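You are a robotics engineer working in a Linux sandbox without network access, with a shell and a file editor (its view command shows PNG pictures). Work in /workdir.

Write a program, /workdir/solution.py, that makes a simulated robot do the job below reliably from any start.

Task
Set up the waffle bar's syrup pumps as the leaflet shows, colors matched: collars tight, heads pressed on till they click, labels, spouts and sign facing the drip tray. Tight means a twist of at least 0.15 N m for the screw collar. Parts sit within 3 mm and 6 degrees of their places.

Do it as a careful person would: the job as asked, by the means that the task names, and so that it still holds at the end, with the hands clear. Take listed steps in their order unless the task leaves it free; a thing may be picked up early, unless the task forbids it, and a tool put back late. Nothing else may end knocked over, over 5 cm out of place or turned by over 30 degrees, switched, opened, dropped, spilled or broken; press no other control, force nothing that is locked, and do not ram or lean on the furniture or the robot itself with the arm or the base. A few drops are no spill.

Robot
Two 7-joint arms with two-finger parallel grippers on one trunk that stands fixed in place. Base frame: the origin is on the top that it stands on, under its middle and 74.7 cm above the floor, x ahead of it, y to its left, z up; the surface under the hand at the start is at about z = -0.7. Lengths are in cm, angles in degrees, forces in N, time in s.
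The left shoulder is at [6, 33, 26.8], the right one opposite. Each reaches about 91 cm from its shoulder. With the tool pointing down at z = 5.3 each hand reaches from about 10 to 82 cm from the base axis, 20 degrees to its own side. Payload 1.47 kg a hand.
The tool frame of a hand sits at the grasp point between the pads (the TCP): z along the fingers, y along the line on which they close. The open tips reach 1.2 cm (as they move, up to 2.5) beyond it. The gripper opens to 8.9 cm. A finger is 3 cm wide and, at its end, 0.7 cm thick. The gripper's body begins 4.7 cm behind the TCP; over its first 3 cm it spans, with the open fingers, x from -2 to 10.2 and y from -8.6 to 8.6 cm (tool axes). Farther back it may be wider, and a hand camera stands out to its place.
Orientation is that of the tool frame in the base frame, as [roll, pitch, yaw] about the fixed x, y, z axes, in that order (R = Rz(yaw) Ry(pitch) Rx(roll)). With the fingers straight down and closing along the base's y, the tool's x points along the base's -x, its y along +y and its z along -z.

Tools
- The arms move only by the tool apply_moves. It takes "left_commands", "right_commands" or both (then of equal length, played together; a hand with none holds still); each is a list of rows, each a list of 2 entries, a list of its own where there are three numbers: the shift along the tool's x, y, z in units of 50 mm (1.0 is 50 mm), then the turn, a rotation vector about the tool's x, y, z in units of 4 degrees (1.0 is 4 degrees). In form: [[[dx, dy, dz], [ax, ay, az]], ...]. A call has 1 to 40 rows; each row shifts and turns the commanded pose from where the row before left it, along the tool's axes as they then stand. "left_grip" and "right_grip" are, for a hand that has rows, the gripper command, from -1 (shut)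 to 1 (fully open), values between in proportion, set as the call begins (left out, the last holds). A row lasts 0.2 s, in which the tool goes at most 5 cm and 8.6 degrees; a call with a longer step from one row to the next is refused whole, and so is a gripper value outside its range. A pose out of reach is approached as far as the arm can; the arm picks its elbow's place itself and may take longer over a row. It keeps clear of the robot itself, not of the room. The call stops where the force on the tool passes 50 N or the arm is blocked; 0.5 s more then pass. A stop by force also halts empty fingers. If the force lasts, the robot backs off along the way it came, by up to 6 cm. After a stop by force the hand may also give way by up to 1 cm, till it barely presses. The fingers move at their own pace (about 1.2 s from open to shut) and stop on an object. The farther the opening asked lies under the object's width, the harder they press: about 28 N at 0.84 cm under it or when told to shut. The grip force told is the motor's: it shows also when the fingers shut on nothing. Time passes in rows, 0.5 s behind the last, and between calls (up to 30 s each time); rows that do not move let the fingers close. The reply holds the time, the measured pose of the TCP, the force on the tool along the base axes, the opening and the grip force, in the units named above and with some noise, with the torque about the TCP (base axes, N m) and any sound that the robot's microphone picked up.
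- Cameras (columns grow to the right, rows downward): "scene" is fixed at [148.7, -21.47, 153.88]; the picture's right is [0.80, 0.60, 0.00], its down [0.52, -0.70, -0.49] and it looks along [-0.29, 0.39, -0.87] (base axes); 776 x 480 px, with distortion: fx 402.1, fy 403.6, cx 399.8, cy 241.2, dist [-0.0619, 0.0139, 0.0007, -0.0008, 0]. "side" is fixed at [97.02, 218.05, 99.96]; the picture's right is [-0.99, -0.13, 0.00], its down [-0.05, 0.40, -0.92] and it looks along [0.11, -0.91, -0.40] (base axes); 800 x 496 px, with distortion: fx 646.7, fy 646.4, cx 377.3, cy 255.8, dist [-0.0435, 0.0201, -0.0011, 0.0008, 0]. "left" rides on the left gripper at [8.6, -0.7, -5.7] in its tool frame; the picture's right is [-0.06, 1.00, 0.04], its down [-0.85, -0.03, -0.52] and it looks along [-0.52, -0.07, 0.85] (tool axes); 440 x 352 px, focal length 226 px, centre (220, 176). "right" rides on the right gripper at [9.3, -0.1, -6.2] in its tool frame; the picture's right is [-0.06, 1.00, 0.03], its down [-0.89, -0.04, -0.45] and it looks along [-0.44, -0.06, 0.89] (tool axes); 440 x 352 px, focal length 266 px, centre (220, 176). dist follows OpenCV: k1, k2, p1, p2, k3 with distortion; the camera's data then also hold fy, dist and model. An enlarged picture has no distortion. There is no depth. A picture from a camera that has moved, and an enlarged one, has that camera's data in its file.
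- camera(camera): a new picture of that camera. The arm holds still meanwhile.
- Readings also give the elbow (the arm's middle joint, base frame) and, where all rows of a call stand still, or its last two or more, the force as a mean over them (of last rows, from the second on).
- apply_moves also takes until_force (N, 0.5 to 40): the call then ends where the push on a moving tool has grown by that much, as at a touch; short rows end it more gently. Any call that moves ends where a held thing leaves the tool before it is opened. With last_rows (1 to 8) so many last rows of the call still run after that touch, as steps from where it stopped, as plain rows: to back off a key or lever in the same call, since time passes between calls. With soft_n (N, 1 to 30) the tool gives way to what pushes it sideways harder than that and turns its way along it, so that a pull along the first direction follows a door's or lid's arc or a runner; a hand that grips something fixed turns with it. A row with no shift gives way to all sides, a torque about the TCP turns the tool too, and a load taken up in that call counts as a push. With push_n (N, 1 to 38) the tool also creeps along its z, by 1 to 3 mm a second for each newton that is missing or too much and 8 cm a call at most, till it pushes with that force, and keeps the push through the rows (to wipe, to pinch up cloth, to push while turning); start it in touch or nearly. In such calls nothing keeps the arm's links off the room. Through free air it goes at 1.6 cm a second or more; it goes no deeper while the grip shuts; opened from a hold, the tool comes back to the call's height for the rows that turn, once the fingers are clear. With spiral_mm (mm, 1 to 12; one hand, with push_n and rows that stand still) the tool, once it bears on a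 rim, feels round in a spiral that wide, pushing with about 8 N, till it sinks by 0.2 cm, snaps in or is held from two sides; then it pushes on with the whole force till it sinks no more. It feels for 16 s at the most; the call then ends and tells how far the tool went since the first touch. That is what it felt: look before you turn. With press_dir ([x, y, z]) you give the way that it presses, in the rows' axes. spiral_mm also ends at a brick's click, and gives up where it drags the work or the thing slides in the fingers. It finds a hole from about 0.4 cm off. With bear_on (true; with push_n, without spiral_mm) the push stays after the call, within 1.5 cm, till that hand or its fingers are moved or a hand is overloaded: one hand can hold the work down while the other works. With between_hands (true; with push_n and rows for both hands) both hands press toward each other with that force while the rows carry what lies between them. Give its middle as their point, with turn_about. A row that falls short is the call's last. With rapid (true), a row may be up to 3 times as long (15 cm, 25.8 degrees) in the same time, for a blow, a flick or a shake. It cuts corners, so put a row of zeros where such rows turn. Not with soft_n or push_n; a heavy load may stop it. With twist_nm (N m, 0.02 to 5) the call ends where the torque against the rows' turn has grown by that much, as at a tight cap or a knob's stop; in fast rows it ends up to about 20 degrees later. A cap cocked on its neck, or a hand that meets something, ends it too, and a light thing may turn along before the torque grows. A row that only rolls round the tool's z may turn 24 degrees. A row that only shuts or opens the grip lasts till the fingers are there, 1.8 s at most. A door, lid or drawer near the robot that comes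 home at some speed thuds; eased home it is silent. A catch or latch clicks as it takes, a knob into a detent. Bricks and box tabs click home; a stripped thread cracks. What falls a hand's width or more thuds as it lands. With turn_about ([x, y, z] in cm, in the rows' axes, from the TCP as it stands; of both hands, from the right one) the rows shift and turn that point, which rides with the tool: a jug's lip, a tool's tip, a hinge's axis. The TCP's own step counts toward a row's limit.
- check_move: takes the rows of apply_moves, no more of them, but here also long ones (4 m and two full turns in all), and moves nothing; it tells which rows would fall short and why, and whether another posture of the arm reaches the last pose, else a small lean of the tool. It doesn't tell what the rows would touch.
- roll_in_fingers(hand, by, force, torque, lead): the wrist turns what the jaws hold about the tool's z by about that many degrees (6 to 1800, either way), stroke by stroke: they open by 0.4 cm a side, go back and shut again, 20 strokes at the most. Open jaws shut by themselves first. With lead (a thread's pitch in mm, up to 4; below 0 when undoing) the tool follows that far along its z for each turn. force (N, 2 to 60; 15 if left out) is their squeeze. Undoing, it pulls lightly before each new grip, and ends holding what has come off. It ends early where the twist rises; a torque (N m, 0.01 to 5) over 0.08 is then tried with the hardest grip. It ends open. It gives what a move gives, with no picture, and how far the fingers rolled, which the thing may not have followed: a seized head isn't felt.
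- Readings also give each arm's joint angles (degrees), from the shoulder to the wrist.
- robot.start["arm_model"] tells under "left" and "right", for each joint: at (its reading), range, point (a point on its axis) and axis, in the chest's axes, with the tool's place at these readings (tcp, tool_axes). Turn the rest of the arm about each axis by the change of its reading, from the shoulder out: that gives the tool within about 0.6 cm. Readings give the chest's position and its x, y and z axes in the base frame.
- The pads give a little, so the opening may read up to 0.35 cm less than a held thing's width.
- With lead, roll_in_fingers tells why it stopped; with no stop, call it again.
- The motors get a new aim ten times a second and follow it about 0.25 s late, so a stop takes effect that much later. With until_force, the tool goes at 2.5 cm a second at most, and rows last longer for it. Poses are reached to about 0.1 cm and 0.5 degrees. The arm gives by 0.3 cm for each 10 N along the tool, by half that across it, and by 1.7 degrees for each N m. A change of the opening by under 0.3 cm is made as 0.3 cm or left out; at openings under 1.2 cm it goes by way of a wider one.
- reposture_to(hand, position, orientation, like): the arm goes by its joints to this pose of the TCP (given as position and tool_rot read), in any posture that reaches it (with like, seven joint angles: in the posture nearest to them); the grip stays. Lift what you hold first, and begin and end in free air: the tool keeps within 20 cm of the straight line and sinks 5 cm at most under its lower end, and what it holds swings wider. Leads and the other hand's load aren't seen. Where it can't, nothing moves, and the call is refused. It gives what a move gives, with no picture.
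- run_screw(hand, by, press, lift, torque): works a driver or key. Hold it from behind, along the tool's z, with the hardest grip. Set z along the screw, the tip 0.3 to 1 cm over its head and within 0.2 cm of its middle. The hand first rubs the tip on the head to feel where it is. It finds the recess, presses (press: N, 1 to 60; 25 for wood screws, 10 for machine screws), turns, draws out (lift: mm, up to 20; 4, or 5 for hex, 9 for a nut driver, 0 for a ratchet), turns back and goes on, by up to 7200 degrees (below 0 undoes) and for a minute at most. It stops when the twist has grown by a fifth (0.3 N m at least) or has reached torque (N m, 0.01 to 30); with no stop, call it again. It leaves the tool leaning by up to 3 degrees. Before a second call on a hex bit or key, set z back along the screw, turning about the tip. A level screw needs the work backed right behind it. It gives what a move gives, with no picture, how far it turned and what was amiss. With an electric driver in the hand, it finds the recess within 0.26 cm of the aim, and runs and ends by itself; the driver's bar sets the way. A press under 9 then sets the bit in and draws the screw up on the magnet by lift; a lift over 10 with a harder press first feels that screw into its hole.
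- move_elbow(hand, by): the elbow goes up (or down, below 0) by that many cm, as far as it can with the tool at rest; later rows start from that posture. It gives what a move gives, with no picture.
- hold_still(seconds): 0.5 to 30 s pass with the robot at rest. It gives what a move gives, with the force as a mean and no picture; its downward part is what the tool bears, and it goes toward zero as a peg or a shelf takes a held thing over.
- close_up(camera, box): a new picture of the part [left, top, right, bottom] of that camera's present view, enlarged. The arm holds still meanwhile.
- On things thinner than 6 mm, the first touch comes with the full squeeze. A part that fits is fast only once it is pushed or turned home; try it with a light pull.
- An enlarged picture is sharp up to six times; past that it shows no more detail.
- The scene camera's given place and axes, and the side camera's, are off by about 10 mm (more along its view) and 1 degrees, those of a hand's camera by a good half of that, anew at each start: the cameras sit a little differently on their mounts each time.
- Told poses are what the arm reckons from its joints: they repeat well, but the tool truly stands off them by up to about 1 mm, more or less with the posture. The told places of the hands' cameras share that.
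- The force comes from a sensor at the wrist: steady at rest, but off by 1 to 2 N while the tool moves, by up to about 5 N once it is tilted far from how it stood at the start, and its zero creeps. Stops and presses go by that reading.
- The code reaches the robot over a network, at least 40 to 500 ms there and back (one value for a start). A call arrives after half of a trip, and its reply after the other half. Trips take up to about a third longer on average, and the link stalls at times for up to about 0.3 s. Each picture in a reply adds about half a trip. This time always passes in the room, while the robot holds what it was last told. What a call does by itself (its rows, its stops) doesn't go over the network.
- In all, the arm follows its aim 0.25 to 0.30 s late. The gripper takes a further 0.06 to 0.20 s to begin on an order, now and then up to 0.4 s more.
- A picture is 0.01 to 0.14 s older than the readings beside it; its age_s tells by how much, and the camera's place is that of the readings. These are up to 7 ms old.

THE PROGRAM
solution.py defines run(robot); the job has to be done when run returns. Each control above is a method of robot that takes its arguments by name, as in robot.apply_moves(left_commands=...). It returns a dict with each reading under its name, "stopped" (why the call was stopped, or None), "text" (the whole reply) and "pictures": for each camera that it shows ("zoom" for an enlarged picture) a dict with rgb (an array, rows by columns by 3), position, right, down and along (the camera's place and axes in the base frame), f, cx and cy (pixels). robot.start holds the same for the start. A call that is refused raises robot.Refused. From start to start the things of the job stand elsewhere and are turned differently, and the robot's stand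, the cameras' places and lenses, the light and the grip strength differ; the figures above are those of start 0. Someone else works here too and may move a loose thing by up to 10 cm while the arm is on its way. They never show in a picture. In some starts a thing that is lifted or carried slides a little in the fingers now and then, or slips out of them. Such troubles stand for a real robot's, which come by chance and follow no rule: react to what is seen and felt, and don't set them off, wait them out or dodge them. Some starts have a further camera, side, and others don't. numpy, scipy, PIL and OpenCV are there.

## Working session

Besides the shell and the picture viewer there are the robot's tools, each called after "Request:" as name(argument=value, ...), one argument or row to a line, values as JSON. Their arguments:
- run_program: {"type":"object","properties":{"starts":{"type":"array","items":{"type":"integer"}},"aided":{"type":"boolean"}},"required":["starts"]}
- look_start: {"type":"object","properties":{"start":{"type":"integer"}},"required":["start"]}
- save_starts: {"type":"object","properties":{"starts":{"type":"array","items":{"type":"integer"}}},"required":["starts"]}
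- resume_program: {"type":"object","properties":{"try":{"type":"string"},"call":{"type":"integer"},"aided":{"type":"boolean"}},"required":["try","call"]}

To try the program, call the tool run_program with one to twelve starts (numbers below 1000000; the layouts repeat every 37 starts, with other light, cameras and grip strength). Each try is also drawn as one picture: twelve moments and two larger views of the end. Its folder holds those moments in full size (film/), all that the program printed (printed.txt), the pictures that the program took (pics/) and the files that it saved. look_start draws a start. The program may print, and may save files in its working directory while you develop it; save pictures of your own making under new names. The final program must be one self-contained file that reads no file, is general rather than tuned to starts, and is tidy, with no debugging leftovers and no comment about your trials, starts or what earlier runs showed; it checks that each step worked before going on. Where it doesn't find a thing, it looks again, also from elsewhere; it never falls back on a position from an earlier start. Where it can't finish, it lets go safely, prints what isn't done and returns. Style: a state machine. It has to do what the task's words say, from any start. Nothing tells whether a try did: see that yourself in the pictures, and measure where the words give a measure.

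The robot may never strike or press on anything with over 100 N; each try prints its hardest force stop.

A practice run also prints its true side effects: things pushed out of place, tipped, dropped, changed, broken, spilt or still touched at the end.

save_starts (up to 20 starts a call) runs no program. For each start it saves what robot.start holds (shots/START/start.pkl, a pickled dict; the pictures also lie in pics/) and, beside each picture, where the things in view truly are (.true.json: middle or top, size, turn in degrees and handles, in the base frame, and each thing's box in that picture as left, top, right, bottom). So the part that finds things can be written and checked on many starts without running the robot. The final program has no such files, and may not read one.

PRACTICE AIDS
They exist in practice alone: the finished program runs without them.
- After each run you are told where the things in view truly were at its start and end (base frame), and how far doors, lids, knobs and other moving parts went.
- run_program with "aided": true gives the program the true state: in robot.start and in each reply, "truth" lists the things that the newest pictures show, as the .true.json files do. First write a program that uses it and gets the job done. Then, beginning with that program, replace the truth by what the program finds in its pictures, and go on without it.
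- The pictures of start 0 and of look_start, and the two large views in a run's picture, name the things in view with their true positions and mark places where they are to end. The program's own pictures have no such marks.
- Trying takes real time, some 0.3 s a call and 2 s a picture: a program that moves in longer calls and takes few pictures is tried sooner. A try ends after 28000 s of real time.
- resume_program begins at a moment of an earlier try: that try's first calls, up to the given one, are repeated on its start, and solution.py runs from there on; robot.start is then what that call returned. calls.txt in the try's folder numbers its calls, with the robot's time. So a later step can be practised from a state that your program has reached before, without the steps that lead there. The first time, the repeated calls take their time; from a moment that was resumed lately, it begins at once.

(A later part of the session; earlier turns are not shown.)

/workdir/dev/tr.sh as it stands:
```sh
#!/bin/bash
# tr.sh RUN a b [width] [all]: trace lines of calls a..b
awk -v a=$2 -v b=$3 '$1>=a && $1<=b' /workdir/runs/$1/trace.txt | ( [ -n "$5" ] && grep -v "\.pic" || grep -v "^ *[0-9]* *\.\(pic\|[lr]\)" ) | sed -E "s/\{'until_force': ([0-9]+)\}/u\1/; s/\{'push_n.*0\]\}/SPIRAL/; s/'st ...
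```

Request:
run_program(
  starts=[390,388,391,404,372,373,376,378,383,387,394,396],
)

```text
start 390: the program ran to its end; ended at 1455 s after 635 calls; force stops 0; side effects: none; picture: runs/032_start390/film.png
truly, at the start (base frame, cm): maple syrup crock middle [38.3, -20.8, 5.0], turned -80.0 degrees; blueberry syrup crock middle [49.2, -32.5, 5.0], turned 94.0 degrees; strawberry syrup crock middle [67.2, -20.5, 5.0], turned -66.0 degrees; pump barrel middle [35.4, 24.7, 5.6], turned -134.0 degrees; pump barrel middle [50.9, 38.1, 1.5], turned -123.0 degrees; pump barrel middle [31.1, 34.3, 1.5], turned -94.0 degrees; long drip tray middle [59.4, -21.2, 1.4], turned 94.0 degrees; drip grate middle [57.2, 7.8, 1.2], turned 94.0 degrees; waffle bar sign middle [39.6, -31.2, 5.9], turned -86.0 degrees; screw collar middle [41.4, 25.0, 1.3], turned 31.0 degrees; screw collar middle [30.5, 27.4, 1.3], turned -77.0 degrees; screw collar middle [53.5, 42.2, 1.3], turned -17.0 degrees; orange pump head middle [42.0, 44.7, 0.9], turned -15.0 degrees; blue pump head middle [34.2, 45.8, 0.9], turned -30.0 degrees; red pump head middle [57.5, 30.0, 1.7], turned 96.0 degrees; syrup caddy middle [41.3, 4.3, 2.4], turned 94.0 degrees
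truly, at the end (base frame, cm): maple syrup crock middle [38.3, -8.3, 6.2], turned 94.0 degrees; blueberry syrup crock middle [37.8, 0.2, 6.2], turned 94.0 degrees; strawberry syrup crock middle [37.1, 8.7, 6.2], turned 96.0 degrees; pump barrel middle [38.4, -8.3, 9.2], turned -40.0 degrees; pump barrel middle [37.2, 8.7, 9.2], turned -29.0 degrees; pump barrel middle [37.7, 0.2, 9.2], turned -99.0 degrees; long drip tray middle [45.7, 0.8, 2.1], turned -86.0 degrees; drip grate middle [45.8, 0.7, 3.1], turned -86.0 degrees; waffle bar sign middle [36.4, 17.0, 7.3], turned 94.0 degrees; screw collar middle [38.3, -8.3, 10.5], turned -158.0 degrees; screw collar middle [37.8, 0.2, 10.5], turned -101.0 degrees; screw collar middle [37.1, 8.7, 10.5], turned -158.0 degrees; orange pump head middle [40.4, -8.2, 14.1], turned 93.0 degrees; blue pump head middle [39.7, 0.3, 14.1], turned 95.0 degrees; red pump head middle [39.2, 8.9, 14.1], turned 94.0 degrees
The syrup pumps are set up.
mem 250 calls 635 pics 188 real 2478s cpu 158s

start 388: the program ran to its end; ended at 1664 s after 730 calls; force stops 2, the hardest at 50 N; side effects: none; picture: runs/032_start388/film.png
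truly, at the start (base frame, cm): maple syrup crock middle [40.2, -22.1, 5.3], turned -65.0 degrees; blueberry syrup crock middle [52.9, -32.7, 5.3], turned 96.0 degrees; strawberry syrup crock middle [32.9, -35.2, 4.5], turned 2.0 degrees; pump barrel middle [31.1, 30.7, 1.5], turned -71.0 degrees; pump barrel middle [37.2, 30.5, 5.9], turned -84.0 degrees; pump barrel middle [36.9, 46.1, 1.2], turned -166.0 degrees; long drip tray middle [62.8, -21.2, 1.7], turned 96.0 degrees; drip grate middle [60.0, 7.6, 1.5], turned 96.0 degrees; waffle bar sign middle [43.2, -31.7, 6.2], turned -84.0 degrees; screw collar middle [53.0, 27.7, 1.6], turned 32.0 degrees; screw collar middle [44.6, 36.7, 1.6], turned -167.0 degrees; screw collar middle [43.0, 46.2, 0.8], turned 104.0 degrees; orange pump head middle [30.1, 38.4, 2.0], turned -123.0 degrees; blue pump head middle [54.1, 42.8, 2.0], turned -91.0 degrees; red pump head middle [67.4, 25.3, 2.0], turned 86.0 degrees; syrup bar leaflet middle [17.3, 1.5, 13.2], turned 95.0 degrees
truly, at the end (base frame, cm): maple syrup crock middle [41.6, -8.8, 6.5], turned 96.0 degrees; blueberry syrup crock middle [40.8, -0.3, 6.5], turned 96.0 degrees; strawberry syrup crock middle [39.9, 8.1, 6.5], turned 97.0 degrees; pump barrel middle [40.7, -0.4, 9.5], turned -104.0 degrees; pump barrel middle [41.6, -8.8, 9.5], turned 11.0 degrees; pump barrel middle [39.9, 8.1, 9.5], turned -37.0 degrees; long drip tray middle [48.6, 0.6, 2.4], turned 95.0 degrees; drip grate middle [48.6, 0.5, 3.4], turned 96.0 degrees; waffle bar sign middle [39.1, 16.3, 7.6], turned 96.0 degrees; screw collar middle [40.8, -0.3, 10.8], turned -97.0 degrees; screw collar middle [41.6, -8.8, 10.8], turned -36.0 degrees; screw collar middle [39.9, 8.1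, 10.8], turned -108.0 degrees; orange pump head middle [43.6, -8.6, 14.4], turned 95.0 degrees; blue pump head middle [42.7, -0.2, 14.4], turned 95.0 degrees; red pump head middle [41.9, 8.3, 14.4], turned 96.0 degrees
The syrup pumps are set up.
mem 530 calls 730 pics 230 real 2927s cpu 365s

start 391: the program ran to its end; ended at 1430 s after 647 calls; force stops 0; side effects: none; picture: runs/032_start391/film.png
truly, at the start (base frame, cm): maple syrup crock middle [28.6, -31.1, 4.3], turned -93.0 degrees; blueberry syrup crock middle [47.2, -50.2, 3.9], turned -51.0 degrees; strawberry syrup crock middle [30.2, -46.9, 4.2], turned 165.0 degrees; pump barrel middle [69.5, 12.7, 1.2], turned -33.0 degrees; pump barrel middle [61.1, 22.0, 1.3], turned 103.0 degrees; pump barrel middle [48.8, 22.2, 1.3], turned 111.0 degrees; long drip tray middle [57.4, -32.0, 1.1], turned 83.0 degrees; drip grate middle [60.9, -3.2, 0.9], turned 83.0 degrees; waffle bar sign middle [36.0, -37.9, 5.6], turned -97.0 degrees; screw collar middle [50.1, 18.3, 1.0], turned -45.0 degrees; screw collar middle [45.3, 40.4, 0.2], turned -32.0 degrees; screw collar middle [55.0, 29.4, 1.0], turned -7.0 degrees; orange pump head middle [60.1, 39.5, 0.6], turned 70.0 degrees; blue pump head middle [59.1, 17.0, 1.4], turned 97.0 degrees; red pump head middle [67.8, 29.8, 1.4], turned 16.0 degrees; syrup caddy middle [44.6, -3.5, 2.1], turned 83.0 degrees
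truly, at the end (base frame, cm): maple syrup crock middle [39.3, -15.2, 5.9], turned 84.0 degrees; blueberry syrup crock middle [40.4, -6.8, 5.9], turned 84.0 degrees; strawberry syrup crock middle [41.3, 1.6, 5.9], turned 83.0 degrees; pump barrel middle [41.3, 1.6, 8.9], turned -94.0 degrees; pump barrel middle [40.4, -6.8, 8.9], turned -62.0 degrees; pump barrel middle [39.3, -15.2, 8.9], turned -41.0 degrees; long drip tray middle [48.3, -7.7, 1.8], turned 83.0 degrees; drip grate middle [48.4, -7.8, 2.8], turned 83.0 degrees; waffle bar sign middle [42.3, 9.9, 7.0], turned 83.0 degrees; screw collar middle [39.3, -15.2, 10.3], turned -22.0 degrees; screw collar middle [41.3, 1.6, 10.3], turned -95.0 degrees; screw collar middle [40.4, -6.8, 10.3], turned -113.0 degrees; orange pump head middle [41.3, -15.5, 13.8], turned 83.0 degrees; blue pump head middle [42.4, -7.0, 13.8], turned 83.0 degrees; red pump head middle [43.3, 1.4, 13.8], turned 83.0 degrees
The syrup pumps are set up.
mem 252 calls 647 pics 189 real 2471s cpu 166s

start 404: the program ran to its end; ended at 1542 s after 725 calls; force stops 1, the hardest at 50 N; side effects: none; picture: runs/032_start404/film.png
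truly, at the start (base frame, cm): maple syrup crock middle [37.0, -14.1, 5.0], turned 82.0 degrees; blueberry syrup crock middle [30.6, -26.8, 4.7], turned 62.0 degrees; strawberry syrup crock middle [43.3, -36.5, 4.2], turned -162.0 degrees; pump barrel middle [32.3, 38.5, 0.8], turned 7.0 degrees; pump barrel middle [50.8, 38.0, 1.6], turned -112.0 degrees; pump barrel middle [43.5, 34.1, 1.6], turned -8.0 degrees; long drip tray middle [63.0, -24.0, 1.4], turned -86.0 degrees; drip grate middle [60.3, 11.3, 1.2], turned 88.0 degrees; waffle bar sign middle [38.7, -25.5, 5.9], turned 87.0 degrees; screw collar middle [34.8, 52.7, 0.5], turned 10.0 degrees; screw collar middle [45.3, 54.4, 0.5], turned -78.0 degrees; screw collar middle [36.2, 31.4, 1.3], turned -57.0 degrees; orange pump head middle [65.2, 31.8, 1.8], turned -84.0 degrees; blue pump head middle [60.6, 47.2, 1.8], turned -116.0 degrees; red pump head middle [62.7, 40.0, 1.8], turned 164.0 degrees; syrup bar leaflet middle [18.8, 0.9, 13.0], turned 94.0 degrees
truly, at the end (base frame, cm): maple syrup crock middle [39.8, -2.6, 6.2], turned 88.0 degrees; blueberry syrup crock middle [40.0, 5.8, 6.2], turned 88.0 degrees; strawberry syrup crock middle [40.4, 14.4, 6.2], turned 89.0 degrees; pump barrel middle [40.4, 14.3, 9.2], turned -169.0 degrees; pump barrel middle [39.8, -2.7, 9.2], turned -37.0 degrees; pump barrel middle [40.1, 5.8, 9.2], turned -71.0 degrees; long drip tray middle [48.1, 5.5, 2.1], turned 88.0 degrees; drip grate middle [48.2, 5.5, 3.1], turned -92.0 degrees; waffle bar sign middle [40.7, 22.6, 7.3], turned 89.0 degrees; screw collar middle [40.0, 5.8, 10.6], turned -69.0 degrees; screw collar middle [40.4, 14.4, 10.6], turned 137.0 degrees; screw collar middle [39.8, -2.6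, 10.6], turned -10.0 degrees; orange pump head middle [41.8, -2.7, 14.1], turned 88.0 degrees; blue pump head middle [42.1, 5.8, 14.1], turned 88.0 degrees; red pump head middle [42.4, 14.3, 14.1], turned 89.0 degrees; folded orange t-shirt middle [37.7, 55.3, -13.8]
red pump's collar: the part is not where it was
red pump's collar: the part slipped out of the fingers
The syrup pumps are set up.
mem 252 calls 725 pics 210 real 2581s cpu 220s

start 372: the program ran to its end; ended at 1327 s after 636 calls; force stops 0; side effects: none; picture: runs/032_start372/film.png
truly, at the start (base frame, cm): maple syrup crock middle [35.9, -11.2, 4.9], turned 106.0 degrees; blueberry syrup crock middle [29.1, -27.7, 4.1], turned 21.0 degrees; strawberry syrup crock middle [46.6, -33.5, 4.1], turned -90.0 degrees; pump barrel middle [68.4, 38.6, 0.9], turned -89.0 degrees; pump barrel middle [40.8, 44.7, 1.5], turned 165.0 degrees; pump barrel middle [43.8, 56.9, 0.7], turned 54.0 degrees; long drip tray middle [60.7, -14.9, 1.3], turned 92.0 degrees; drip grate middle [59.7, 14.1, 1.1], turned 92.0 degrees; waffle bar sign middle [40.4, -24.0, 5.8], turned 92.0 degrees; screw collar middle [65.3, 30.7, 1.2], turned -117.0 degrees; screw collar middle [43.5, 37.5, 1.2], turned -149.0 degrees; screw collar middle [35.4, 36.3, 1.2], turned 132.0 degrees; orange pump head middle [57.8, 42.3, 1.6], turned -113.0 degrees; blue pump head middle [34.2, 52.2, 1.6], turned -147.0 degrees; red pump head middle [57.8, 33.7, 1.6], turned 67.0 degrees; syrup caddy middle [43.6, 11.3, 2.3], turned 92.0 degrees
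truly, at the end (base frame, cm): maple syrup crock middle [40.3, -1.1, 6.1], turned 92.0 degrees; blueberry syrup crock middle [39.9, 7.5, 6.1], turned 94.0 degrees; strawberry syrup crock middle [39.7, 15.9, 6.1], turned 93.0 degrees; pump barrel middle [39.9, 7.4, 9.1], turned -137.0 degrees; pump barrel middle [40.3, -1.1, 9.1], turned -55.0 degrees; pump barrel middle [39.7, 15.9, 9.1], turned -34.0 degrees; long drip tray middle [48.0, 7.8, 2.0], turned 92.0 degrees; drip grate middle [48.0, 7.7, 3.0], turned 92.0 degrees; waffle bar sign middle [39.4, 24.2, 7.2], turned 92.0 degrees; screw collar middle [40.3, -1.1, 10.5], turned -10.0 degrees; screw collar middle [39.9, 7.5, 10.5], turned 98.0 degrees; screw collar middle [39.7, 15.9, 10.5], turned 137.0 degrees; orange pump head middle [42.3, -1.0, 14.0], turned 93.0 degrees; blue pump head middle [41.9, 7.5, 14.0], turned 92.0 degrees; red pump head middle [41.7, 16.0, 14.0], turned 92.0 degrees
The syrup pumps are set up.
mem 255 calls 636 pics 191 real 2397s cpu 199s

start 373: the program ran to its end; ended at 1824 s after 789 calls; force stops 0; side effects: none; picture: runs/032_start373/film.png
truly, at the start (base frame, cm): maple syrup crock middle [24.5, -27.1, 4.4], turned -164.0 degrees; blueberry syrup crock middle [34.1, -27.0, 5.2], turned -57.0 degrees; strawberry syrup crock middle [45.2, -30.9, 5.2], turned 88.0 degrees; pump barrel middle [33.6, 18.8, 1.8], turned 162.0 degrees; pump barrel middle [53.6, 20.7, 1.8], turned -80.0 degrees; pump barrel middle [42.0, 35.6, 1.8], turned 44.0 degrees; long drip tray middle [56.2, -29.8, 1.6], turned 88.0 degrees; drip grate middle [57.3, -0.8, 1.4], turned 88.0 degrees; waffle bar sign middle [35.4, -37.6, 6.1], turned 86.0 degrees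; screw collar middle [33.4, 31.0, 1.5], turned -72.0 degrees; screw collar middle [49.2, 25.0, 1.5], turned -51.0 degrees; screw collar middle [61.3, 37.5, 1.4], turned 98.0 degrees; orange pump head middle [54.6, 26.3, 2.0], turned -111.0 degrees; blue pump head middle [53.2, 36.6, 2.0], turned 93.0 degrees; red pump head middle [65.2, 19.4, 2.0], turned 90.0 degrees; syrup caddy middle [41.0, -2.5, 2.6], turned 88.0 degrees
truly, at the end (base frame, cm): maple syrup crock middle [36.8, -14.7, 6.4], turned 89.0 degrees; blueberry syrup crock middle [37.0, -6.2, 6.4], turned 88.0 degrees; strawberry syrup crock middle [37.4, 2.3, 6.4], turned 90.0 degrees; pump barrel middle [36.8, -14.8, 9.4], turned -116.0 degrees; pump barrel middle [37.1, -6.2, 9.4], turned -21.0 degrees; pump barrel middle [37.4, 2.3, 9.4], turned -62.0 degrees; long drip tray middle [45.1, -6.6, 2.3], turned 88.0 degrees; drip grate middle [45.2, -6.7, 3.3], turned 88.0 degrees; waffle bar sign middle [37.7, 10.6, 7.5], turned 88.0 degrees; screw collar middle [37.0, -6.2, 10.8], turned 178.0 degrees; screw collar middle [36.8, -14.7, 10.8], turned -124.0 degrees; screw collar middle [37.4, 2.3, 10.8], turned -92.0 degrees; orange pump head middle [38.8, -14.8, 14.3], turned 88.0 degrees; blue pump head middle [39.1, -6.2, 14.3], turned 89.0 degrees; red pump head middle [39.4, 2.4, 14.3], turned 91.0 degrees
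grate: the part does not go in
red pump's barrel: the part slipped out of the fingers
blue pump's head: the part slipped out of the fingers
sign: the part does not go in
The syrup pumps are set up.
mem 253 calls 789 pics 231 real 2950s cpu 174s

start 376: the program ran to its end; ended at 1461 s after 618 calls; force stops 0; side effects: none; picture: runs/032_start376/film.png
truly, at the start (base frame, cm): maple syrup crock middle [28.0, -33.4, 3.9], turned -19.0 degrees; blueberry syrup crock middle [44.4, -46.6, 3.9], turned -95.0 degrees; strawberry syrup crock middle [35.9, -45.6, 4.3], turned 33.0 degrees; pump barrel middle [37.2, 33.0, 0.4], turned 148.0 degrees; pump barrel middle [60.7, 38.0, 1.0], turned 36.0 degrees; pump barrel middle [68.6, 27.6, 1.2], turned 16.0 degrees; long drip tray middle [60.3, -29.7, 1.1], turned 85.0 degrees; drip grate middle [62.7, -0.8, 0.9], turned 85.0 degrees; waffle bar sign middle [39.2, -36.5, 5.6], turned -95.0 degrees; screw collar middle [70.9, 19.1, 1.0], turned 27.0 degrees; screw collar middle [50.0, 22.9, 1.0], turned 133.0 degrees; screw collar middle [54.2, 36.2, 1.0], turned 116.0 degrees; orange pump head middle [49.6, 43.5, 0.6], turned -92.0 degrees; blue pump head middle [69.2, 8.7, 1.4], turned -164.0 degrees; red pump head middle [60.3, 25.7, 1.4], turned 32.0 degrees; syrup bar leaflet middle [25.1, 3.6, 12.6], turned 86.0 degrees
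truly, at the end (base frame, cm): maple syrup crock middle [41.7, -13.7, 5.9], turned 85.0 degrees; blueberry syrup crock middle [42.3, -5.3, 5.9], turned 86.0 degrees; strawberry syrup crock middle [43.0, 3.3, 5.9], turned 86.0 degrees; pump barrel middle [43.0, 3.3, 8.9], turned 67.0 degrees; pump barrel middle [42.3, -5.2, 8.9], turned -61.0 degrees; pump barrel middle [41.7, -13.7, 8.9], turned -36.0 degrees; long drip tray middle [50.3, -5.9, 1.8], turned 85.0 degrees; drip grate middle [50.3, -6.0, 2.8], turned -95.0 degrees; waffle bar sign middle [43.7, 11.4, 7.0], turned 85.0 degrees; screw collar middle [42.3, -5.3, 10.3], turned -102.0 degrees; screw collar middle [41.7, -13.7, 10.3], turned 128.0 degrees; screw collar middle [43.0, 3.3, 10.3], turned -171.0 degrees; orange pump head middle [43.7, -13.9, 13.8], turned 85.0 degrees; blue pump head middle [44.3, -5.4, 13.8], turned 86.0 degrees; red pump head middle [45.0, 3.1, 13.8], turned 84.0 degrees
The syrup pumps are set up.
mem 255 calls 618 pics 191 real 2530s cpu 201s

start 378: the program ran to its end; ended at 1366 s after 645 calls; force stops 0; side effects: none; picture: runs/032_start378/film.png
truly, at the start (base frame, cm): maple syrup crock middle [29.8, -26.0, 3.7], turned -150.0 degrees; blueberry syrup crock middle [50.5, -28.9, 4.5], turned 86.0 degrees; strawberry syrup crock middle [45.7, -36.8, 4.0], turned -27.0 degrees; pump barrel middle [47.1, 28.0, 5.1], turned -170.0 degrees; pump barrel middle [53.2, 59.0, 0.3], turned -38.0 degrees; pump barrel middle [64.3, 49.7, 0.4], turned 123.0 degrees; long drip tray middle [62.1, -19.1, 0.9], turned 86.0 degrees; drip grate middle [63.9, 9.8, 0.7], turned 86.0 degrees; waffle bar sign middle [41.1, -26.3, 5.4], turned -94.0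 degrees; screw collar middle [56.4, 28.5, 0.8], turned 169.0 degrees; screw collar middle [41.7, 46.9, 0.8], turned 70.0 degrees; screw collar middle [55.2, 36.3, 0.8], turned -35.0 degrees; orange pump head middle [68.2, 27.2, 1.2], turned 143.0 degrees; blue pump head middle [49.1, 54.3, 0.4], turned 170.0 degrees; red pump head middle [63.4, 41.1, 1.2], turned -119.0 degrees; syrup bar leaflet middle [23.5, 12.0, 12.4], turned 83.0 degrees
truly, at the end (base frame, cm): maple syrup crock middle [43.1, -3.5, 5.7], turned 86.0 degrees; blueberry syrup crock middle [43.7, 5.0, 5.7], turned 86.0 degrees; strawberry syrup crock middle [44.2, 13.5, 5.7], turned 87.0 degrees; pump barrel middle [43.1, -3.5, 8.7], turned -81.0 degrees; pump barrel middle [44.2, 13.4, 8.7], turned 174.0 degrees; pump barrel middle [43.7, 5.0, 8.7], turned -61.0 degrees; long drip tray middle [51.5, 4.5, 1.6], turned 87.0 degrees; drip grate middle [51.6, 4.5, 2.6], turned 87.0 degrees; waffle bar sign middle [44.6, 21.7, 6.8], turned 86.0 degrees; screw collar middle [44.2, 13.5, 10.1], turned 66.0 degrees; screw collar middle [43.7, 5.0, 10.1], turned -16.0 degrees; screw collar middle [43.1, -3.5, 10.1], turned 172.0 degrees; orange pump head middle [45.1, -3.6, 13.6], turned 87.0 degrees; blue pump head middle [45.7, 4.9, 13.6], turned 87.0 degrees; red pump head middle [46.2, 13.3, 13.6], turned 86.0 degrees
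The syrup pumps are set up.
mem 250 calls 645 pics 189 real 2364s cpu 163s

start 383: the program ran to its end; ended at 1533 s after 675 calls; force stops 0; side effects: none; picture: runs/032_start383/film.png
truly, at the start (base frame, cm): maple syrup crock middle [32.3, -30.4, 3.9], turned -45.0 degrees; blueberry syrup crock middle [50.7, -38.6, 4.3], turned 88.0 degrees; strawberry syrup crock middle [51.1, -29.6, 4.3], turned 88.0 degrees; pump barrel middle [50.1, 18.8, 0.9], turned -141.0 degrees; pump barrel middle [47.8, 39.5, 0.6], turned 174.0 degrees; pump barrel middle [38.9, 19.7, 0.9], turned 142.0 degrees; long drip tray middle [62.1, -28.5, 0.7], turned 88.0 degrees; drip grate middle [63.3, 0.5, 0.5], turned 88.0 degrees; waffle bar sign middle [41.3, -36.2, 5.2], turned -92.0 degrees; screw collar middle [39.3, 28.3, 0.6], turned 179.0 degrees; screw collar middle [59.3, 29.5, 0.6], turned 162.0 degrees; screw collar middle [64.3, 33.3, 0.6], turned 62.0 degrees; orange pump head middle [61.3, 39.4, 0.3], turned 78.0 degrees; blue pump head middle [40.9, 42.6, 0.3], turned -123.0 degrees; red pump head middle [60.8, 18.5, 1.1], turned -58.0 degrees; syrup bar leaflet middle [24.2, -1.0, 12.3], turned 88.0 degrees
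truly, at the end (base frame, cm): maple syrup crock middle [42.7, -13.3, 5.5], turned 88.0 degrees; blueberry syrup crock middle [43.1, -4.8, 5.5], turned 88.0 degrees; strawberry syrup crock middle [43.5, 3.7, 5.5], turned 88.0 degrees; pump barrel middle [43.0, -4.8, 8.5], turned -54.0 degrees; pump barrel middle [43.5, 3.7, 8.5], turned -28.0 degrees; pump barrel middle [42.6, -13.3, 8.5], turned 33.0 degrees; long drip tray middle [51.1, -5.0, 1.4], turned 88.0 degrees; drip grate middle [51.2, -5.0, 2.4], turned 88.0 degrees; waffle bar sign middle [43.7, 11.9, 6.6], turned 88.0 degrees; screw collar middle [42.7, -13.3, 9.9], turned 50.0 degrees; screw collar middle [43.5, 3.7, 9.9], turned -90.0 degrees; screw collar middle [43.1, -4.8, 9.9], turned 139.0 degrees; orange pump head middle [44.6, -13.3, 13.5], turned 88.0 degrees; blue pump head middle [45.0, -4.9, 13.4], turned 87.0 degrees; red pump head middle [45.4, 3.6, 13.4], turned 88.0 degrees
blue pump's crock: the part is not where it was
The syrup pumps are set up.
mem 250 calls 675 pics 200 real 2562s cpu 201s

start 387: the program ran to its end; ended at 1606 s after 727 calls; force stops 1, the hardest at 50 N; side effects: none; picture: runs/032_start387/film.png
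truly, at the start (base frame, cm): maple syrup crock middle [30.3, -43.0, 4.2], turned -164.0 degrees; blueberry syrup crock middle [48.6, -48.9, 4.0], turned -121.0 degrees; strawberry syrup crock middle [48.2, -31.7, 4.4], turned 84.0 degrees; pump barrel middle [70.2, 27.3, 1.0], turned 90.0 degrees; pump barrel middle [62.3, 18.0, 1.0], turned -3.0 degrees; pump barrel middle [41.7, 21.0, 1.0], turned -112.0 degrees; long drip tray middle [63.4, -31.1, 0.8], turned 81.0 degrees; drip grate middle [62.1, -2.4, 0.6], turned 84.0 degrees; waffle bar sign middle [38.1, -37.8, 5.3], turned -96.0 degrees; screw collar middle [50.5, 18.2, 0.7], turned 123.0 degrees; screw collar middle [42.2, 40.5, -0.1], turned 9.0 degrees; screw collar middle [56.1, 33.2, 0.7], turned -75.0 degrees; orange pump head middle [49.7, 36.3, 1.2], turned -178.0 degrees; blue pump head middle [67.4, 33.6, 1.2], turned 178.0 degrees; red pump head middle [51.6, 28.2, 1.2], turned -64.0 degrees; syrup caddy middle [45.8, -3.1, 1.8], turned 84.0 degrees
truly, at the end (base frame, cm): maple syrup crock middle [40.9, -15.0, 5.6], turned 85.0 degrees; blueberry syrup crock middle [41.7, -6.6, 5.6], turned 84.0 degrees; strawberry syrup crock middle [42.5, 1.9, 5.6], turned 85.0 degrees; pump barrel middle [41.7, -6.6, 8.6], turned 43.0 degrees; pump barrel middle [42.5, 1.9, 8.6], turned -27.0 degrees; pump barrel middle [40.9, -15.0, 8.6], turned -54.0 degrees; long drip tray middle [49.6, -7.2, 1.5], turned 84.0 degrees; drip grate middle [49.7, -7.3, 2.5], turned 84.0 degrees; waffle bar sign middle [43.2, 10.1, 6.7], turned 84.0 degrees; screw collar middle [40.9, -15.0, 10.0], turned -26.0 degrees; screw collar middle [42.5, 1.9, 10.0], turned 53.0 degrees; screw collar middle [41.7, -6.6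, 10.0], turned 114.0 degrees; orange pump head middle [42.9, -15.2, 13.5], turned 85.0 degrees; blue pump head middle [43.7, -6.8, 13.5], turned 84.0 degrees; red pump head middle [44.5, 1.7, 13.5], turned 85.0 degrees
tray: the fingers did not get the part
tray: the part does not sit right
The syrup pumps are set up.
mem 253 calls 727 pics 209 real 2774s cpu 237s

start 394: the program ran to its end; ended at 1628 s after 725 calls; force stops 0; side effects: none; picture: runs/032_start394/film.png
truly, at the start (base frame, cm): maple syrup crock middle [39.7, -23.1, 5.1], turned 173.0 degrees; blueberry syrup crock middle [49.0, -42.8, 4.6], turned 135.0 degrees; strawberry syrup crock middle [31.6, -23.8, 4.6], turned -14.0 degrees; pump barrel middle [34.6, 36.0, 1.4], turned 131.0 degrees; pump barrel middle [58.6, 38.3, 1.6], turned 134.0 degrees; pump barrel middle [47.1, 43.5, 1.3], turned 162.0 degrees; long drip tray middle [60.8, -24.4, 1.5], turned 89.0 degrees; drip grate middle [61.2, 4.6, 1.3], turned 89.0 degrees; waffle bar sign middle [40.2, -32.6, 6.0], turned 88.0 degrees; screw collar middle [36.8, 23.9, 1.4], turned -168.0 degrees; screw collar middle [43.2, 42.4, 1.4], turned -46.0 degrees; screw collar middle [53.4, 29.3, 1.4], turned 142.0 degrees; orange pump head middle [62.5, 25.1, 1.8], turned -123.0 degrees; blue pump head middle [57.7, 45.4, 1.0], turned 10.0 degrees; red pump head middle [62.0, 32.4, 1.8], turned -113.0 degrees; syrup bar leaflet middle [18.9, 3.6, 13.0], turned 98.0 degrees
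truly, at the end (base frame, cm): maple syrup crock middle [41.0, -9.7, 6.3], turned 90.0 degrees; blueberry syrup crock middle [41.1, -1.1, 6.3], turned 90.0 degrees; strawberry syrup crock middle [41.2, 7.3, 6.3], turned 90.0 degrees; pump barrel middle [41.1, -1.2, 9.2], turned 9.0 degrees; pump barrel middle [41.0, -9.7, 9.2], turned -29.0 degrees; pump barrel middle [41.2, 7.3, 9.2], turned -13.0 degrees; long drip tray middle [48.8, -1.3, 2.2], turned -91.0 degrees; drip grate middle [48.8, -1.3, 3.2], turned 89.0 degrees; waffle bar sign middle [41.0, 15.5, 7.4], turned 89.0 degrees; screw collar middle [41.2, 7.3, 10.6], turned 116.0 degrees; screw collar middle [41.0, -9.7, 10.6], turned 138.0 degrees; screw collar middle [41.1, -1.1, 10.6], turned 4.0 degrees; orange pump head middle [43.0, -9.7, 14.1], turned 90.0 degrees; blue pump head middle [43.1, -1.2, 14.1], turned 90.0 degrees; red pump head middle [43.2, 7.3, 14.1], turned 90.0 degrees; folded orange t-shirt middle [38.5, 48.3, -13.8]
tray: the part is not where it was
grate: the part does not go in
grate: the part does not sit right
The syrup pumps are set up.
mem 254 calls 725 pics 213 real 2715s cpu 177s

start 396: the program ran to its end; ended at 1425 s after 642 calls; force stops 1, the hardest at 50 N; side effects: none; picture: runs/032_start396/film.png
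truly, at the start (base frame, cm): maple syrup crock middle [38.3, -34.5, 5.0], turned -170.0 degrees; blueberry syrup crock middle [33.1, -45.9, 4.5], turned -5.0 degrees; strawberry syrup crock middle [45.8, -51.0, 4.5], turned 174.0 degrees; pump barrel middle [35.9, 19.0, 0.8], turned 23.0 degrees; pump barrel middle [42.8, 26.9, 5.6], turned 68.0 degrees; pump barrel middle [48.0, 38.4, 0.7], turned -47.0 degrees; long drip tray middle [62.8, -33.7, 1.4], turned 88.0 degrees; drip grate middle [64.1, -4.7, 1.2], turned 88.0 degrees; waffle bar sign middle [42.0, -41.3, 5.9], turned -92.0 degrees; screw collar middle [70.4, 23.6, 1.3], turned -34.0 degrees; screw collar middle [65.4, 37.1, 0.5], turned 20.0 degrees; screw collar middle [54.4, 31.9, 1.3], turned -75.0 degrees; orange pump head middle [51.8, 25.4, 1.7], turned -93.0 degrees; blue pump head middle [69.5, 13.4, 1.7], turned 75.0 degrees; red pump head middle [56.3, 19.1, 1.7], turned -10.0 degrees; syrup caddy middle [47.9, -6.3, 2.4], turned 88.0 degrees
truly, at the end (base frame, cm): maple syrup crock middle [43.5, -18.4, 6.2], turned 87.0 degrees; blueberry syrup crock middle [43.9, -9.9, 6.2], turned 88.0 degrees; strawberry syrup crock middle [44.2, -1.4, 6.2], turned 87.0 degrees; pump barrel middle [44.2, -1.4, 9.2], turned 146.0 degrees; pump barrel middle [43.5, -18.5, 9.2], turned -108.0 degrees; pump barrel middle [43.9, -9.9, 9.2], turned -43.0 degrees; long drip tray middle [51.8, -10.3, 2.1], turned -93.0 degrees; drip grate middle [51.9, -10.4, 3.1], turned -93.0 degrees; waffle bar sign middle [44.8, 6.8, 7.3], turned 88.0 degrees; screw collar middle [43.9, -9.9, 10.6], turned -120.0 degrees; screw collar middle [44.2, -1.4, 10.6], turned 137.0 degrees; screw collar middle [43.5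, -18.4, 10.6], turned 102.0 degrees; orange pump head middle [45.5, -18.5, 14.1], turned 88.0 degrees; blue pump head middle [45.9, -10.0, 14.1], turned 88.0 degrees; red pump head middle [46.2, -1.5, 14.1], turned 88.0 degrees
The syrup pumps are set up.
mem 252 calls 642 pics 188 real 2455s cpu 169s
```

```bash
cd /workdir; python dev/sum.py '032*'; for r in runs/032*; do echo "$r snaps $(grep -c snap $r/trace.txt) tight $(grep -c 'rose to the torque' $r/trace.txt) leant $(grep -c leant $r/trace.txt) refused $(grep -c REFUSED $r/trace.txt) thud $(grep -c thud $r/trace.txt)"; done
```

```text
# 032_start372 The syrup pumps are set up. mem 255 calls 636 pics 191 real 2397s cpu 199s
    207 red crock: spiral
    618 sign: spiral
# 032_start373 The syrup pumps are set up. mem 253 calls 789 pics 231 real 2950s cpu 174s
    100 grate: spiral
    100 grate/insert:  the part does not go in
    114 grate: spiral
    178 blue crock:  SLID 0.21 0.8 vs grasp [0.01 0.   1.28] [-0.1  0.1  0.1] 
    286 blue barrel:  SLID 0.22 0.46 vs grasp [ 0.03 -0.04  0.02] [-0.  -0.5  0.8] 
    318 red barrel/pick: {'stopped': 'the held thing left the tool'}
    318 red barrel/pick:  the part slipped out of the fingers
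    562 blue head/carry_over: {'stopped': 'the held thing left the tool'}
    562 blue head/carry_over:  the part slipped out of the fingers
    588 blue head: put_down
    613 blue head: hand_over
    751 sign: spiral
    751 sign/insert:  the part does not go in
    764 sign:  SLID 0.55 0.71 vs grasp [-0.4  -0.01  0.46] [-0.1  9.1  0. ] 
    772 sign: spiral
# 032_start376 The syrup pumps are set up. mem 255 calls 618 pics 191 real 2530s cpu 201s
    73 tray: spiral
    140 orange crock: spiral
    174 blue crock: spiral
    208 red crock: spiral
    463 orange head: spiral
    506 blue head: spiral
    560 red head: spiral
# 032_start378 The syrup pumps are set up. mem 250 calls 645 pics 189 real 2364s cpu 163s
# 032_start383 The syrup pumps are set up. mem 250 calls 675 pics 200 real 2562s cpu 201s
    100 grate: spiral
    134 orange crock: spiral
    154 blue crock/pick:  the part is not where it was
    245 orange barrel: put_down
    271 orange barrel/carry_over: REFUSED . ] [23. 35.  8. 82. 56. 91. 59.] it found no way there; nothing moved
    658 sign: spiral
# 032_start387 The syrup pumps are set up. mem 253 calls 727 pics 209 real 2774s cpu 237s
    63 tray/pick:  the fingers did not get the part
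    106 tray/check:  the part does not sit right
    150 grate: spiral
    310 blue barrel: put_down
    562 orange head/press: {'stopped': 'the force on the tool passed its limit at 50 N (the readings are from after the stop)', 'heard': 'snap'}
# 032_start388 The syrup pumps are set up. mem 530 calls 730 pics 230 real 2927s cpu 365s
    490 orange head/press: {'stopped': 'the force on the tool passed its limit at 50 N (the readings are from after the stop)', 'heard': 'snap'}
    549 blue head/press: {'stopped': 'the force on the tool passed its limit at 50 N (the readings are from after the stop)', 'heard': 'snap'}
    638 sign: seek
# 032_start390 The syrup pumps are set up. mem 250 calls 635 pics 188 real 2478s cpu 158s
    101 grate: spiral
    270 blue barrel/insert: {'the left upper arm leant on something, up to 14 N': ''}
    271 blue barrel/check: {'the left upper arm leant on something, up to 15 N': ''}
# 032_start391 The syrup pumps are set up. mem 252 calls 647 pics 189 real 2471s cpu 166s
    100 grate: spiral
# 032_start394 The syrup pumps are set up. mem 254 calls 725 pics 213 real 2715s cpu 177s
    53 tray/pick:  the part is not where it was
    119 grate: spiral
    119 grate/insert:  the part does not go in
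    133 grate: spiral
    143 grate/check:  the part does not sit right
    168 grate: spiral
    203 orange crock: spiral
    366 red barrel/carry_over: REFUSED 9.  -15.  145.   80.   76. -135.] it found no way there; nothing moved
    407 orange collar:  SLID 0.09 0.2 vs grasp [-0.08 -0.   -0.18] [ 0.  -0.1 -0. ] 
    708 sign: spiral
# 032_start396 The syrup pumps are set up. mem 252 calls 642 pics 188 real 2455s cpu 169s
    100 grate: spiral
    134 orange crock: spiral
    482 orange head/press: {'stopped': 'the force on the tool passed its limit at 50 N (the readings are from after the stop)', 'heard': 'snap'}
# 032_start404 The syrup pumps are set up. mem 252 calls 725 pics 210 real 2581s cpu 220s
    101 grate: spiral
    136 orange crock: spiral
    203 red crock: spiral
    264 blue barrel: put_down
    365 orange collar:  SLID 0.07 0.35 vs grasp [-0.04  0.01 -0.14] [ 0.  -0.3 -0. ] 
    437 red collar/pick:  the part is not where it was
    462 red collar/carry_over: {'stopped': 'the held thing left the tool'}
    462 red collar/carry_over:  the part slipped out of the fingers
    559 orange head/press: {'stopped': 'the force on the tool passed its limit at 50 N (the readings are from after the stop)', 'heard': 'snap'}
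runs/032_start372 snaps 3 tight 3 leant 0 refused 0 thud 0
runs/032_start373 snaps 3 tight 3 leant 0 refused 0 thud 0
runs/032_start376 snaps 3 tight 3 leant 0 refused 0 thud 0
runs/032_start378 snaps 3 tight 3 leant 0 refused 0 thud 0
runs/032_start383 snaps 3 tight 3 leant 0 refused 1 thud 0
runs/032_start387 snaps 3 tight 3 leant 0 refused 0 thud 0
runs/032_start388 snaps 3 tight 3 leant 0 refused 0 thud 0
runs/032_start390 snaps 3 tight 3 leant 2 refused 0 thud 0
runs/032_start391 snaps 3 tight 3 leant 0 refused 0 thud 0
runs/032_start394 snaps 3 tight 3 leant 0 refused 1 thud 0
runs/032_start396 snaps 3 tight 3 leant 0 refused 0 thud 0
runs/032_start404 snaps 3 tight 3 leant 0 refused 0 thud 0
```

View /workdir/runs/032_start394/film.png

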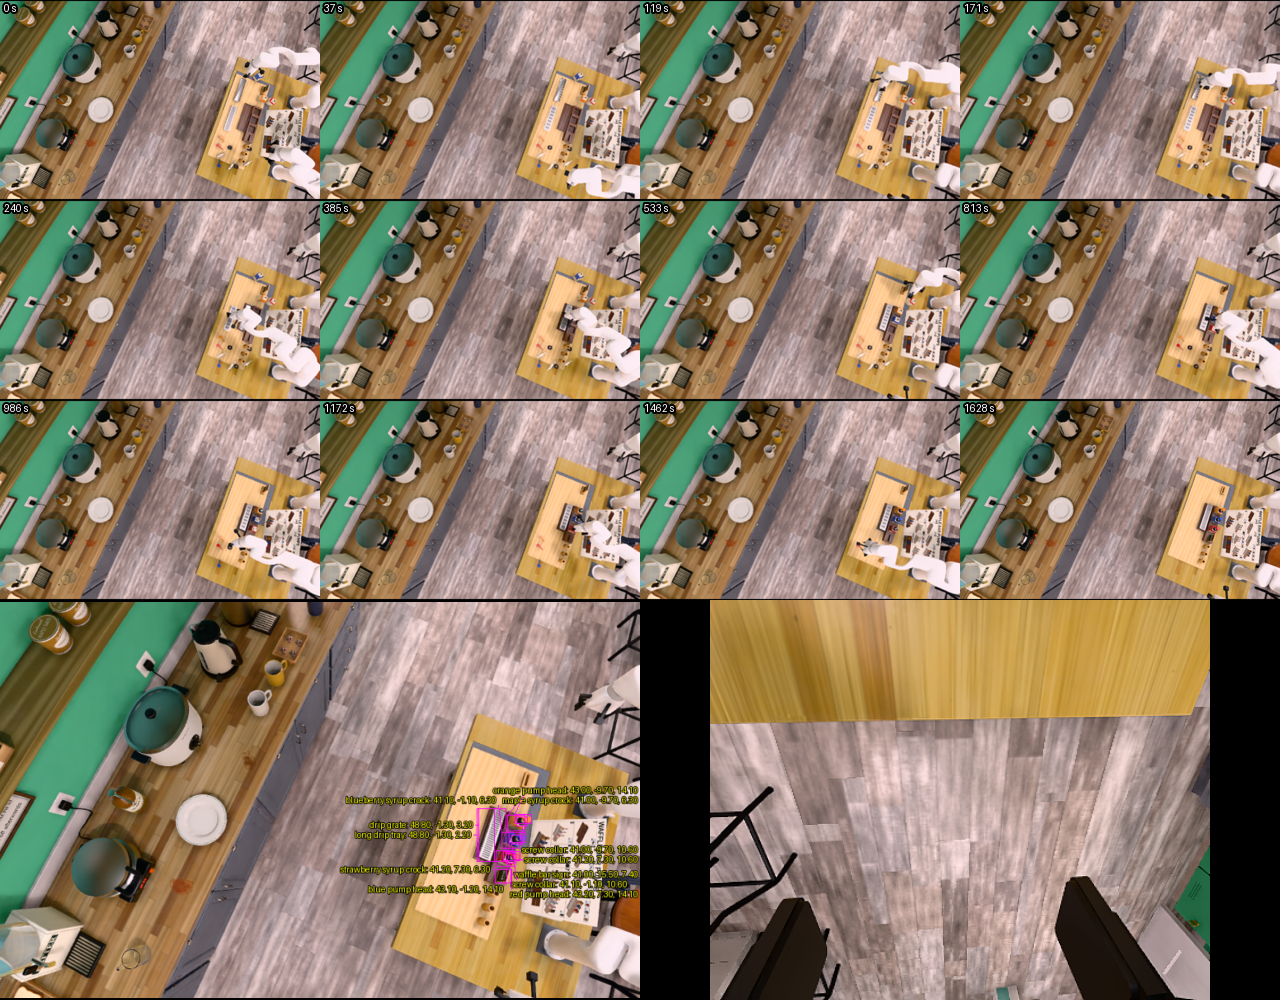

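```bash
cd /workdir && cat dev/t_lean.py; export OMP_NUM_THREADS=1; python -m dev.t_lean 032_start390 270; dev/tr.sh 032_start390 250 275 220 all; grep "search leaflet" runs/032_start390/trace.txt
```

```text
"""python -m dev.t_lean RUN n: distances of upper-arm features to the leaflet along a swing"""
from dev.full import *
run,n=sys.argv[1],int(sys.argv[2])
job,calls,st=load(run,n); side=calls[n][2].get('hand','left'); arm=job.arms[side=='left']
L=job.named('leaflet'); print(st['name'],'shy',arm.chain.shy,'leaflet',L and pv(L[0].pose))
for k in sorted(calls):
    r=calls[k][3]
    if isinstance(r,dict):
        for t in r.get('truth') or []:
            if 'leaflet' in t['name'] and t['centre']!=globals().get('prev'): prev=t['centre']; print('  truth',k,t['centre'],t['yaw'],t['tilt'])
for k in range(n-2,n+1): print(k,calls[k][1],calls[k][3][side+'_joint angles'],calls[k][3][side+'_position'],np.round(calls[k][2].get('like',0)))
a,b=(np.array(calls[k][3][side+'_joint angles']) for k in (n-1,n))
J=np.linspace(a,b,7); T,P,A=arm.chain.forward(J)
if L:
    tree=cKDTree(carry(L[0].pose,L[0].shape.skin)); print('top corners',carry(L[0].pose,box((-21,21),[5.8],[26.5])).round(1))
    bul=P[:,1]-7*arm.outward*A[:,1]+4*unit(P[:,2]-P[:,1]); hous=P[:,1]-8.5*arm.outward*A[:,1]
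    print('bulge',tree.query(bul)[0].round(1),'housing',tree.query(hous)[0].round(1),'room',job.obstacles(arms=False).link_room(P[:,SPINE]).round(1))
check shy 15.0 leaflet [16.56  2.77 -0.07] z[ 0. -0.  1.] yaw91.6
268 apply_moves [18.8, 49.2, 4.0, 81.4, 41.6, 111.4, 34.2] [39.21, 0.81, 13.2] 0
269 apply_moves [18.8, 49.2, 4.0, 81.4, 41.6, 111.4, 34.2] [39.21, 0.81, 13.19] 0
270 apply_moves [15.8, 56.1, 4.2, 67.0, 40.8, 118.7, 37.8] [43.77, 2.4, 14.51] 0
top corners [[ 11.3 -18.4  26.4]
 [ 10.2  23.6  26.4]]
bulge [5.3 5.2 5.1 5.  4.8 4.7 4.6] housing [6.7 6.6 6.5 6.5 6.4 6.3 6.3] room [3.2 3.2 3.2 3.2 3.2 3.2 3.2]
 250 search barrel [1.23, 0.42, 0.34, 0.1] [35.96 35.44 0.76] z[-0.96 -0.23 0.16] yaw24.6 0.7s
 250 refine barrel [35.96 35.44 0.75] z[-0.96 -0.23 0.16] yaw24.6 
 250 misfit [34.67 12.21 80.95 0. ]
 250 == plan [blue barrel] left 1053s
 250 plan_pick left 14.6 [27.57 32.57 3.66] z[0.01 0.5 -0.87] yaw5.8 2.8 1.6s
 250 == pick [blue barrel] left 1054s
 251 .l apply 1 {'left_grip': 0.12} [29.36, 43.03, 15.27] [-176.8, 14.7, 101.1] F [1.0, -0.1, -0.3] w 4.99 
 252 .l repos 0 [27.45, 30.54, 15.47] [-150.1, -4.1, 5.6] F [0.1, 0.0, -0.9] w 4.99 
 253 .l apply 17 u10 [27.56, 30.74, 7.11] [-150.2, -4.0, 5.9] F [0.0, -0.2, -0.2] w 4.99 
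 254 fit pick 1 share 0.46 [0.04 -0.04 0. ] 0.2
 254 fit pick 3 share 0.46 [0. 0. 0.] 0.3
 254 refine barrel [35.97 35.44 0.75] z[-0.96 -0.23 0.16] yaw12.4 
 255 .l apply 1 {'left_grip': -0.37} [27.58, 30.71, 7.14] [-150.3, -4.1, 5.9] F [0.2, -0.3, -0.3] w 2.81 
 256 .l apply 1 [27.58, 30.71, 7.14] [-150.3, -4.1, 5.9] F [0.1, -0.2, -0.4] w 2.81 
 257 .l apply 14 u5 [27.55, 32.71, 3.6] [-150.3, -4.1, 5.9] F [0.7, -0.5, -0.5] w 2.81 
 258 .l apply 1 {'left_grip': -1.0} [27.6, 32.7, 3.58] [-150.3, -4.1, 5.9] F [1.0, -0.3, -0.4] w 1.36 
 259 fit __init__ 1 share 0.23 [0.01 0. 0. ] 0.1
 260 .l apply 8 u20 [27.59, 32.67, 7.09] [-150.3, -4.1, 5.9] F [0.5, -0.3, -0.9] w 1.36 
 260 == carry_over [blue barrel] left 1077s
 261 .l apply 4 [27.62, 32.76, 15.01] [-150.2, -4.1, 5.9] F [0.5, -0.3, -0.8] w 1.36 
 262 .l repos 0 [39.26, 0.77, 25.33] [179.5, 75.1, 19.1] F [0.4, 0.0, -0.8] w 1.36 
 263 .l apply 9 u10 [39.24, 0.81, 21.2] [179.6, 75.0, 19.1] F [0.5, 0.0, -0.9] w 1.36 
 265 hold 0.54 0.54 vs grasp [-0.04 0. -0.12] [0. 0. 0.] 
 266 .l apply 3 u5 [39.26, 0.8, 20.42] [179.7, 75.0, 19.2] F [0.5, 0.0, -0.6] w 1.36 
 266 == insert [blue barrel] left 1093s
 267 .l apply 40 u4 [39.21, 0.81, 15.85] [179.6, 75.0, 19.1] F [0.6, 0.0, -0.4] w 1.36 
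 268 !l apply 26 u4 [39.21, 0.81, 13.2] [179.6, 75.0, 19.1] F [0.5, -0.1, 0.4] w 1.36 {'TOUCH'}
 268 above 0.08
 269 .l apply 1 {'left_grip': -0.2} [39.21, 0.81, 13.19] [179.6, 75.0, 19.2] F [0.6, -0.2, -0.5] w 3.55 
 270 !l apply 6 [43.77, 2.4, 14.51] [179.5, 74.9, 19.1] F [0.5, -0.2, -0.5] w 3.55 {'the left upper arm leant on something, up to 14 N': ''}
 270 == check [blue barrel] left 1116s
 271 !l apply 4 [43.72, 2.4, 21.37] [179.6, 75.0, 19.1] F [0.5, 0.0, -0.3] w 3.55 {'the left upper arm leant on something, up to 15 N': ''}
 272 .l apply 1 {'left_grip': 1.0} [43.72, 2.38, 21.32] [179.6, 75.1, 19.1] F [0.5, 0.0, -0.4] w 8.85 
 273 .l repos 0 [44.51, 0.56, 20.14] [-177.1, 14.6, 0.7] F [0.7, -0.3, -0.2] w 8.85 
  34  search leaflet  [1.48, 0.72, 0.71, 0.69] [16.56  2.77 -0.07] z[ 0. -0.  1.] yaw91.6  5.2s
```

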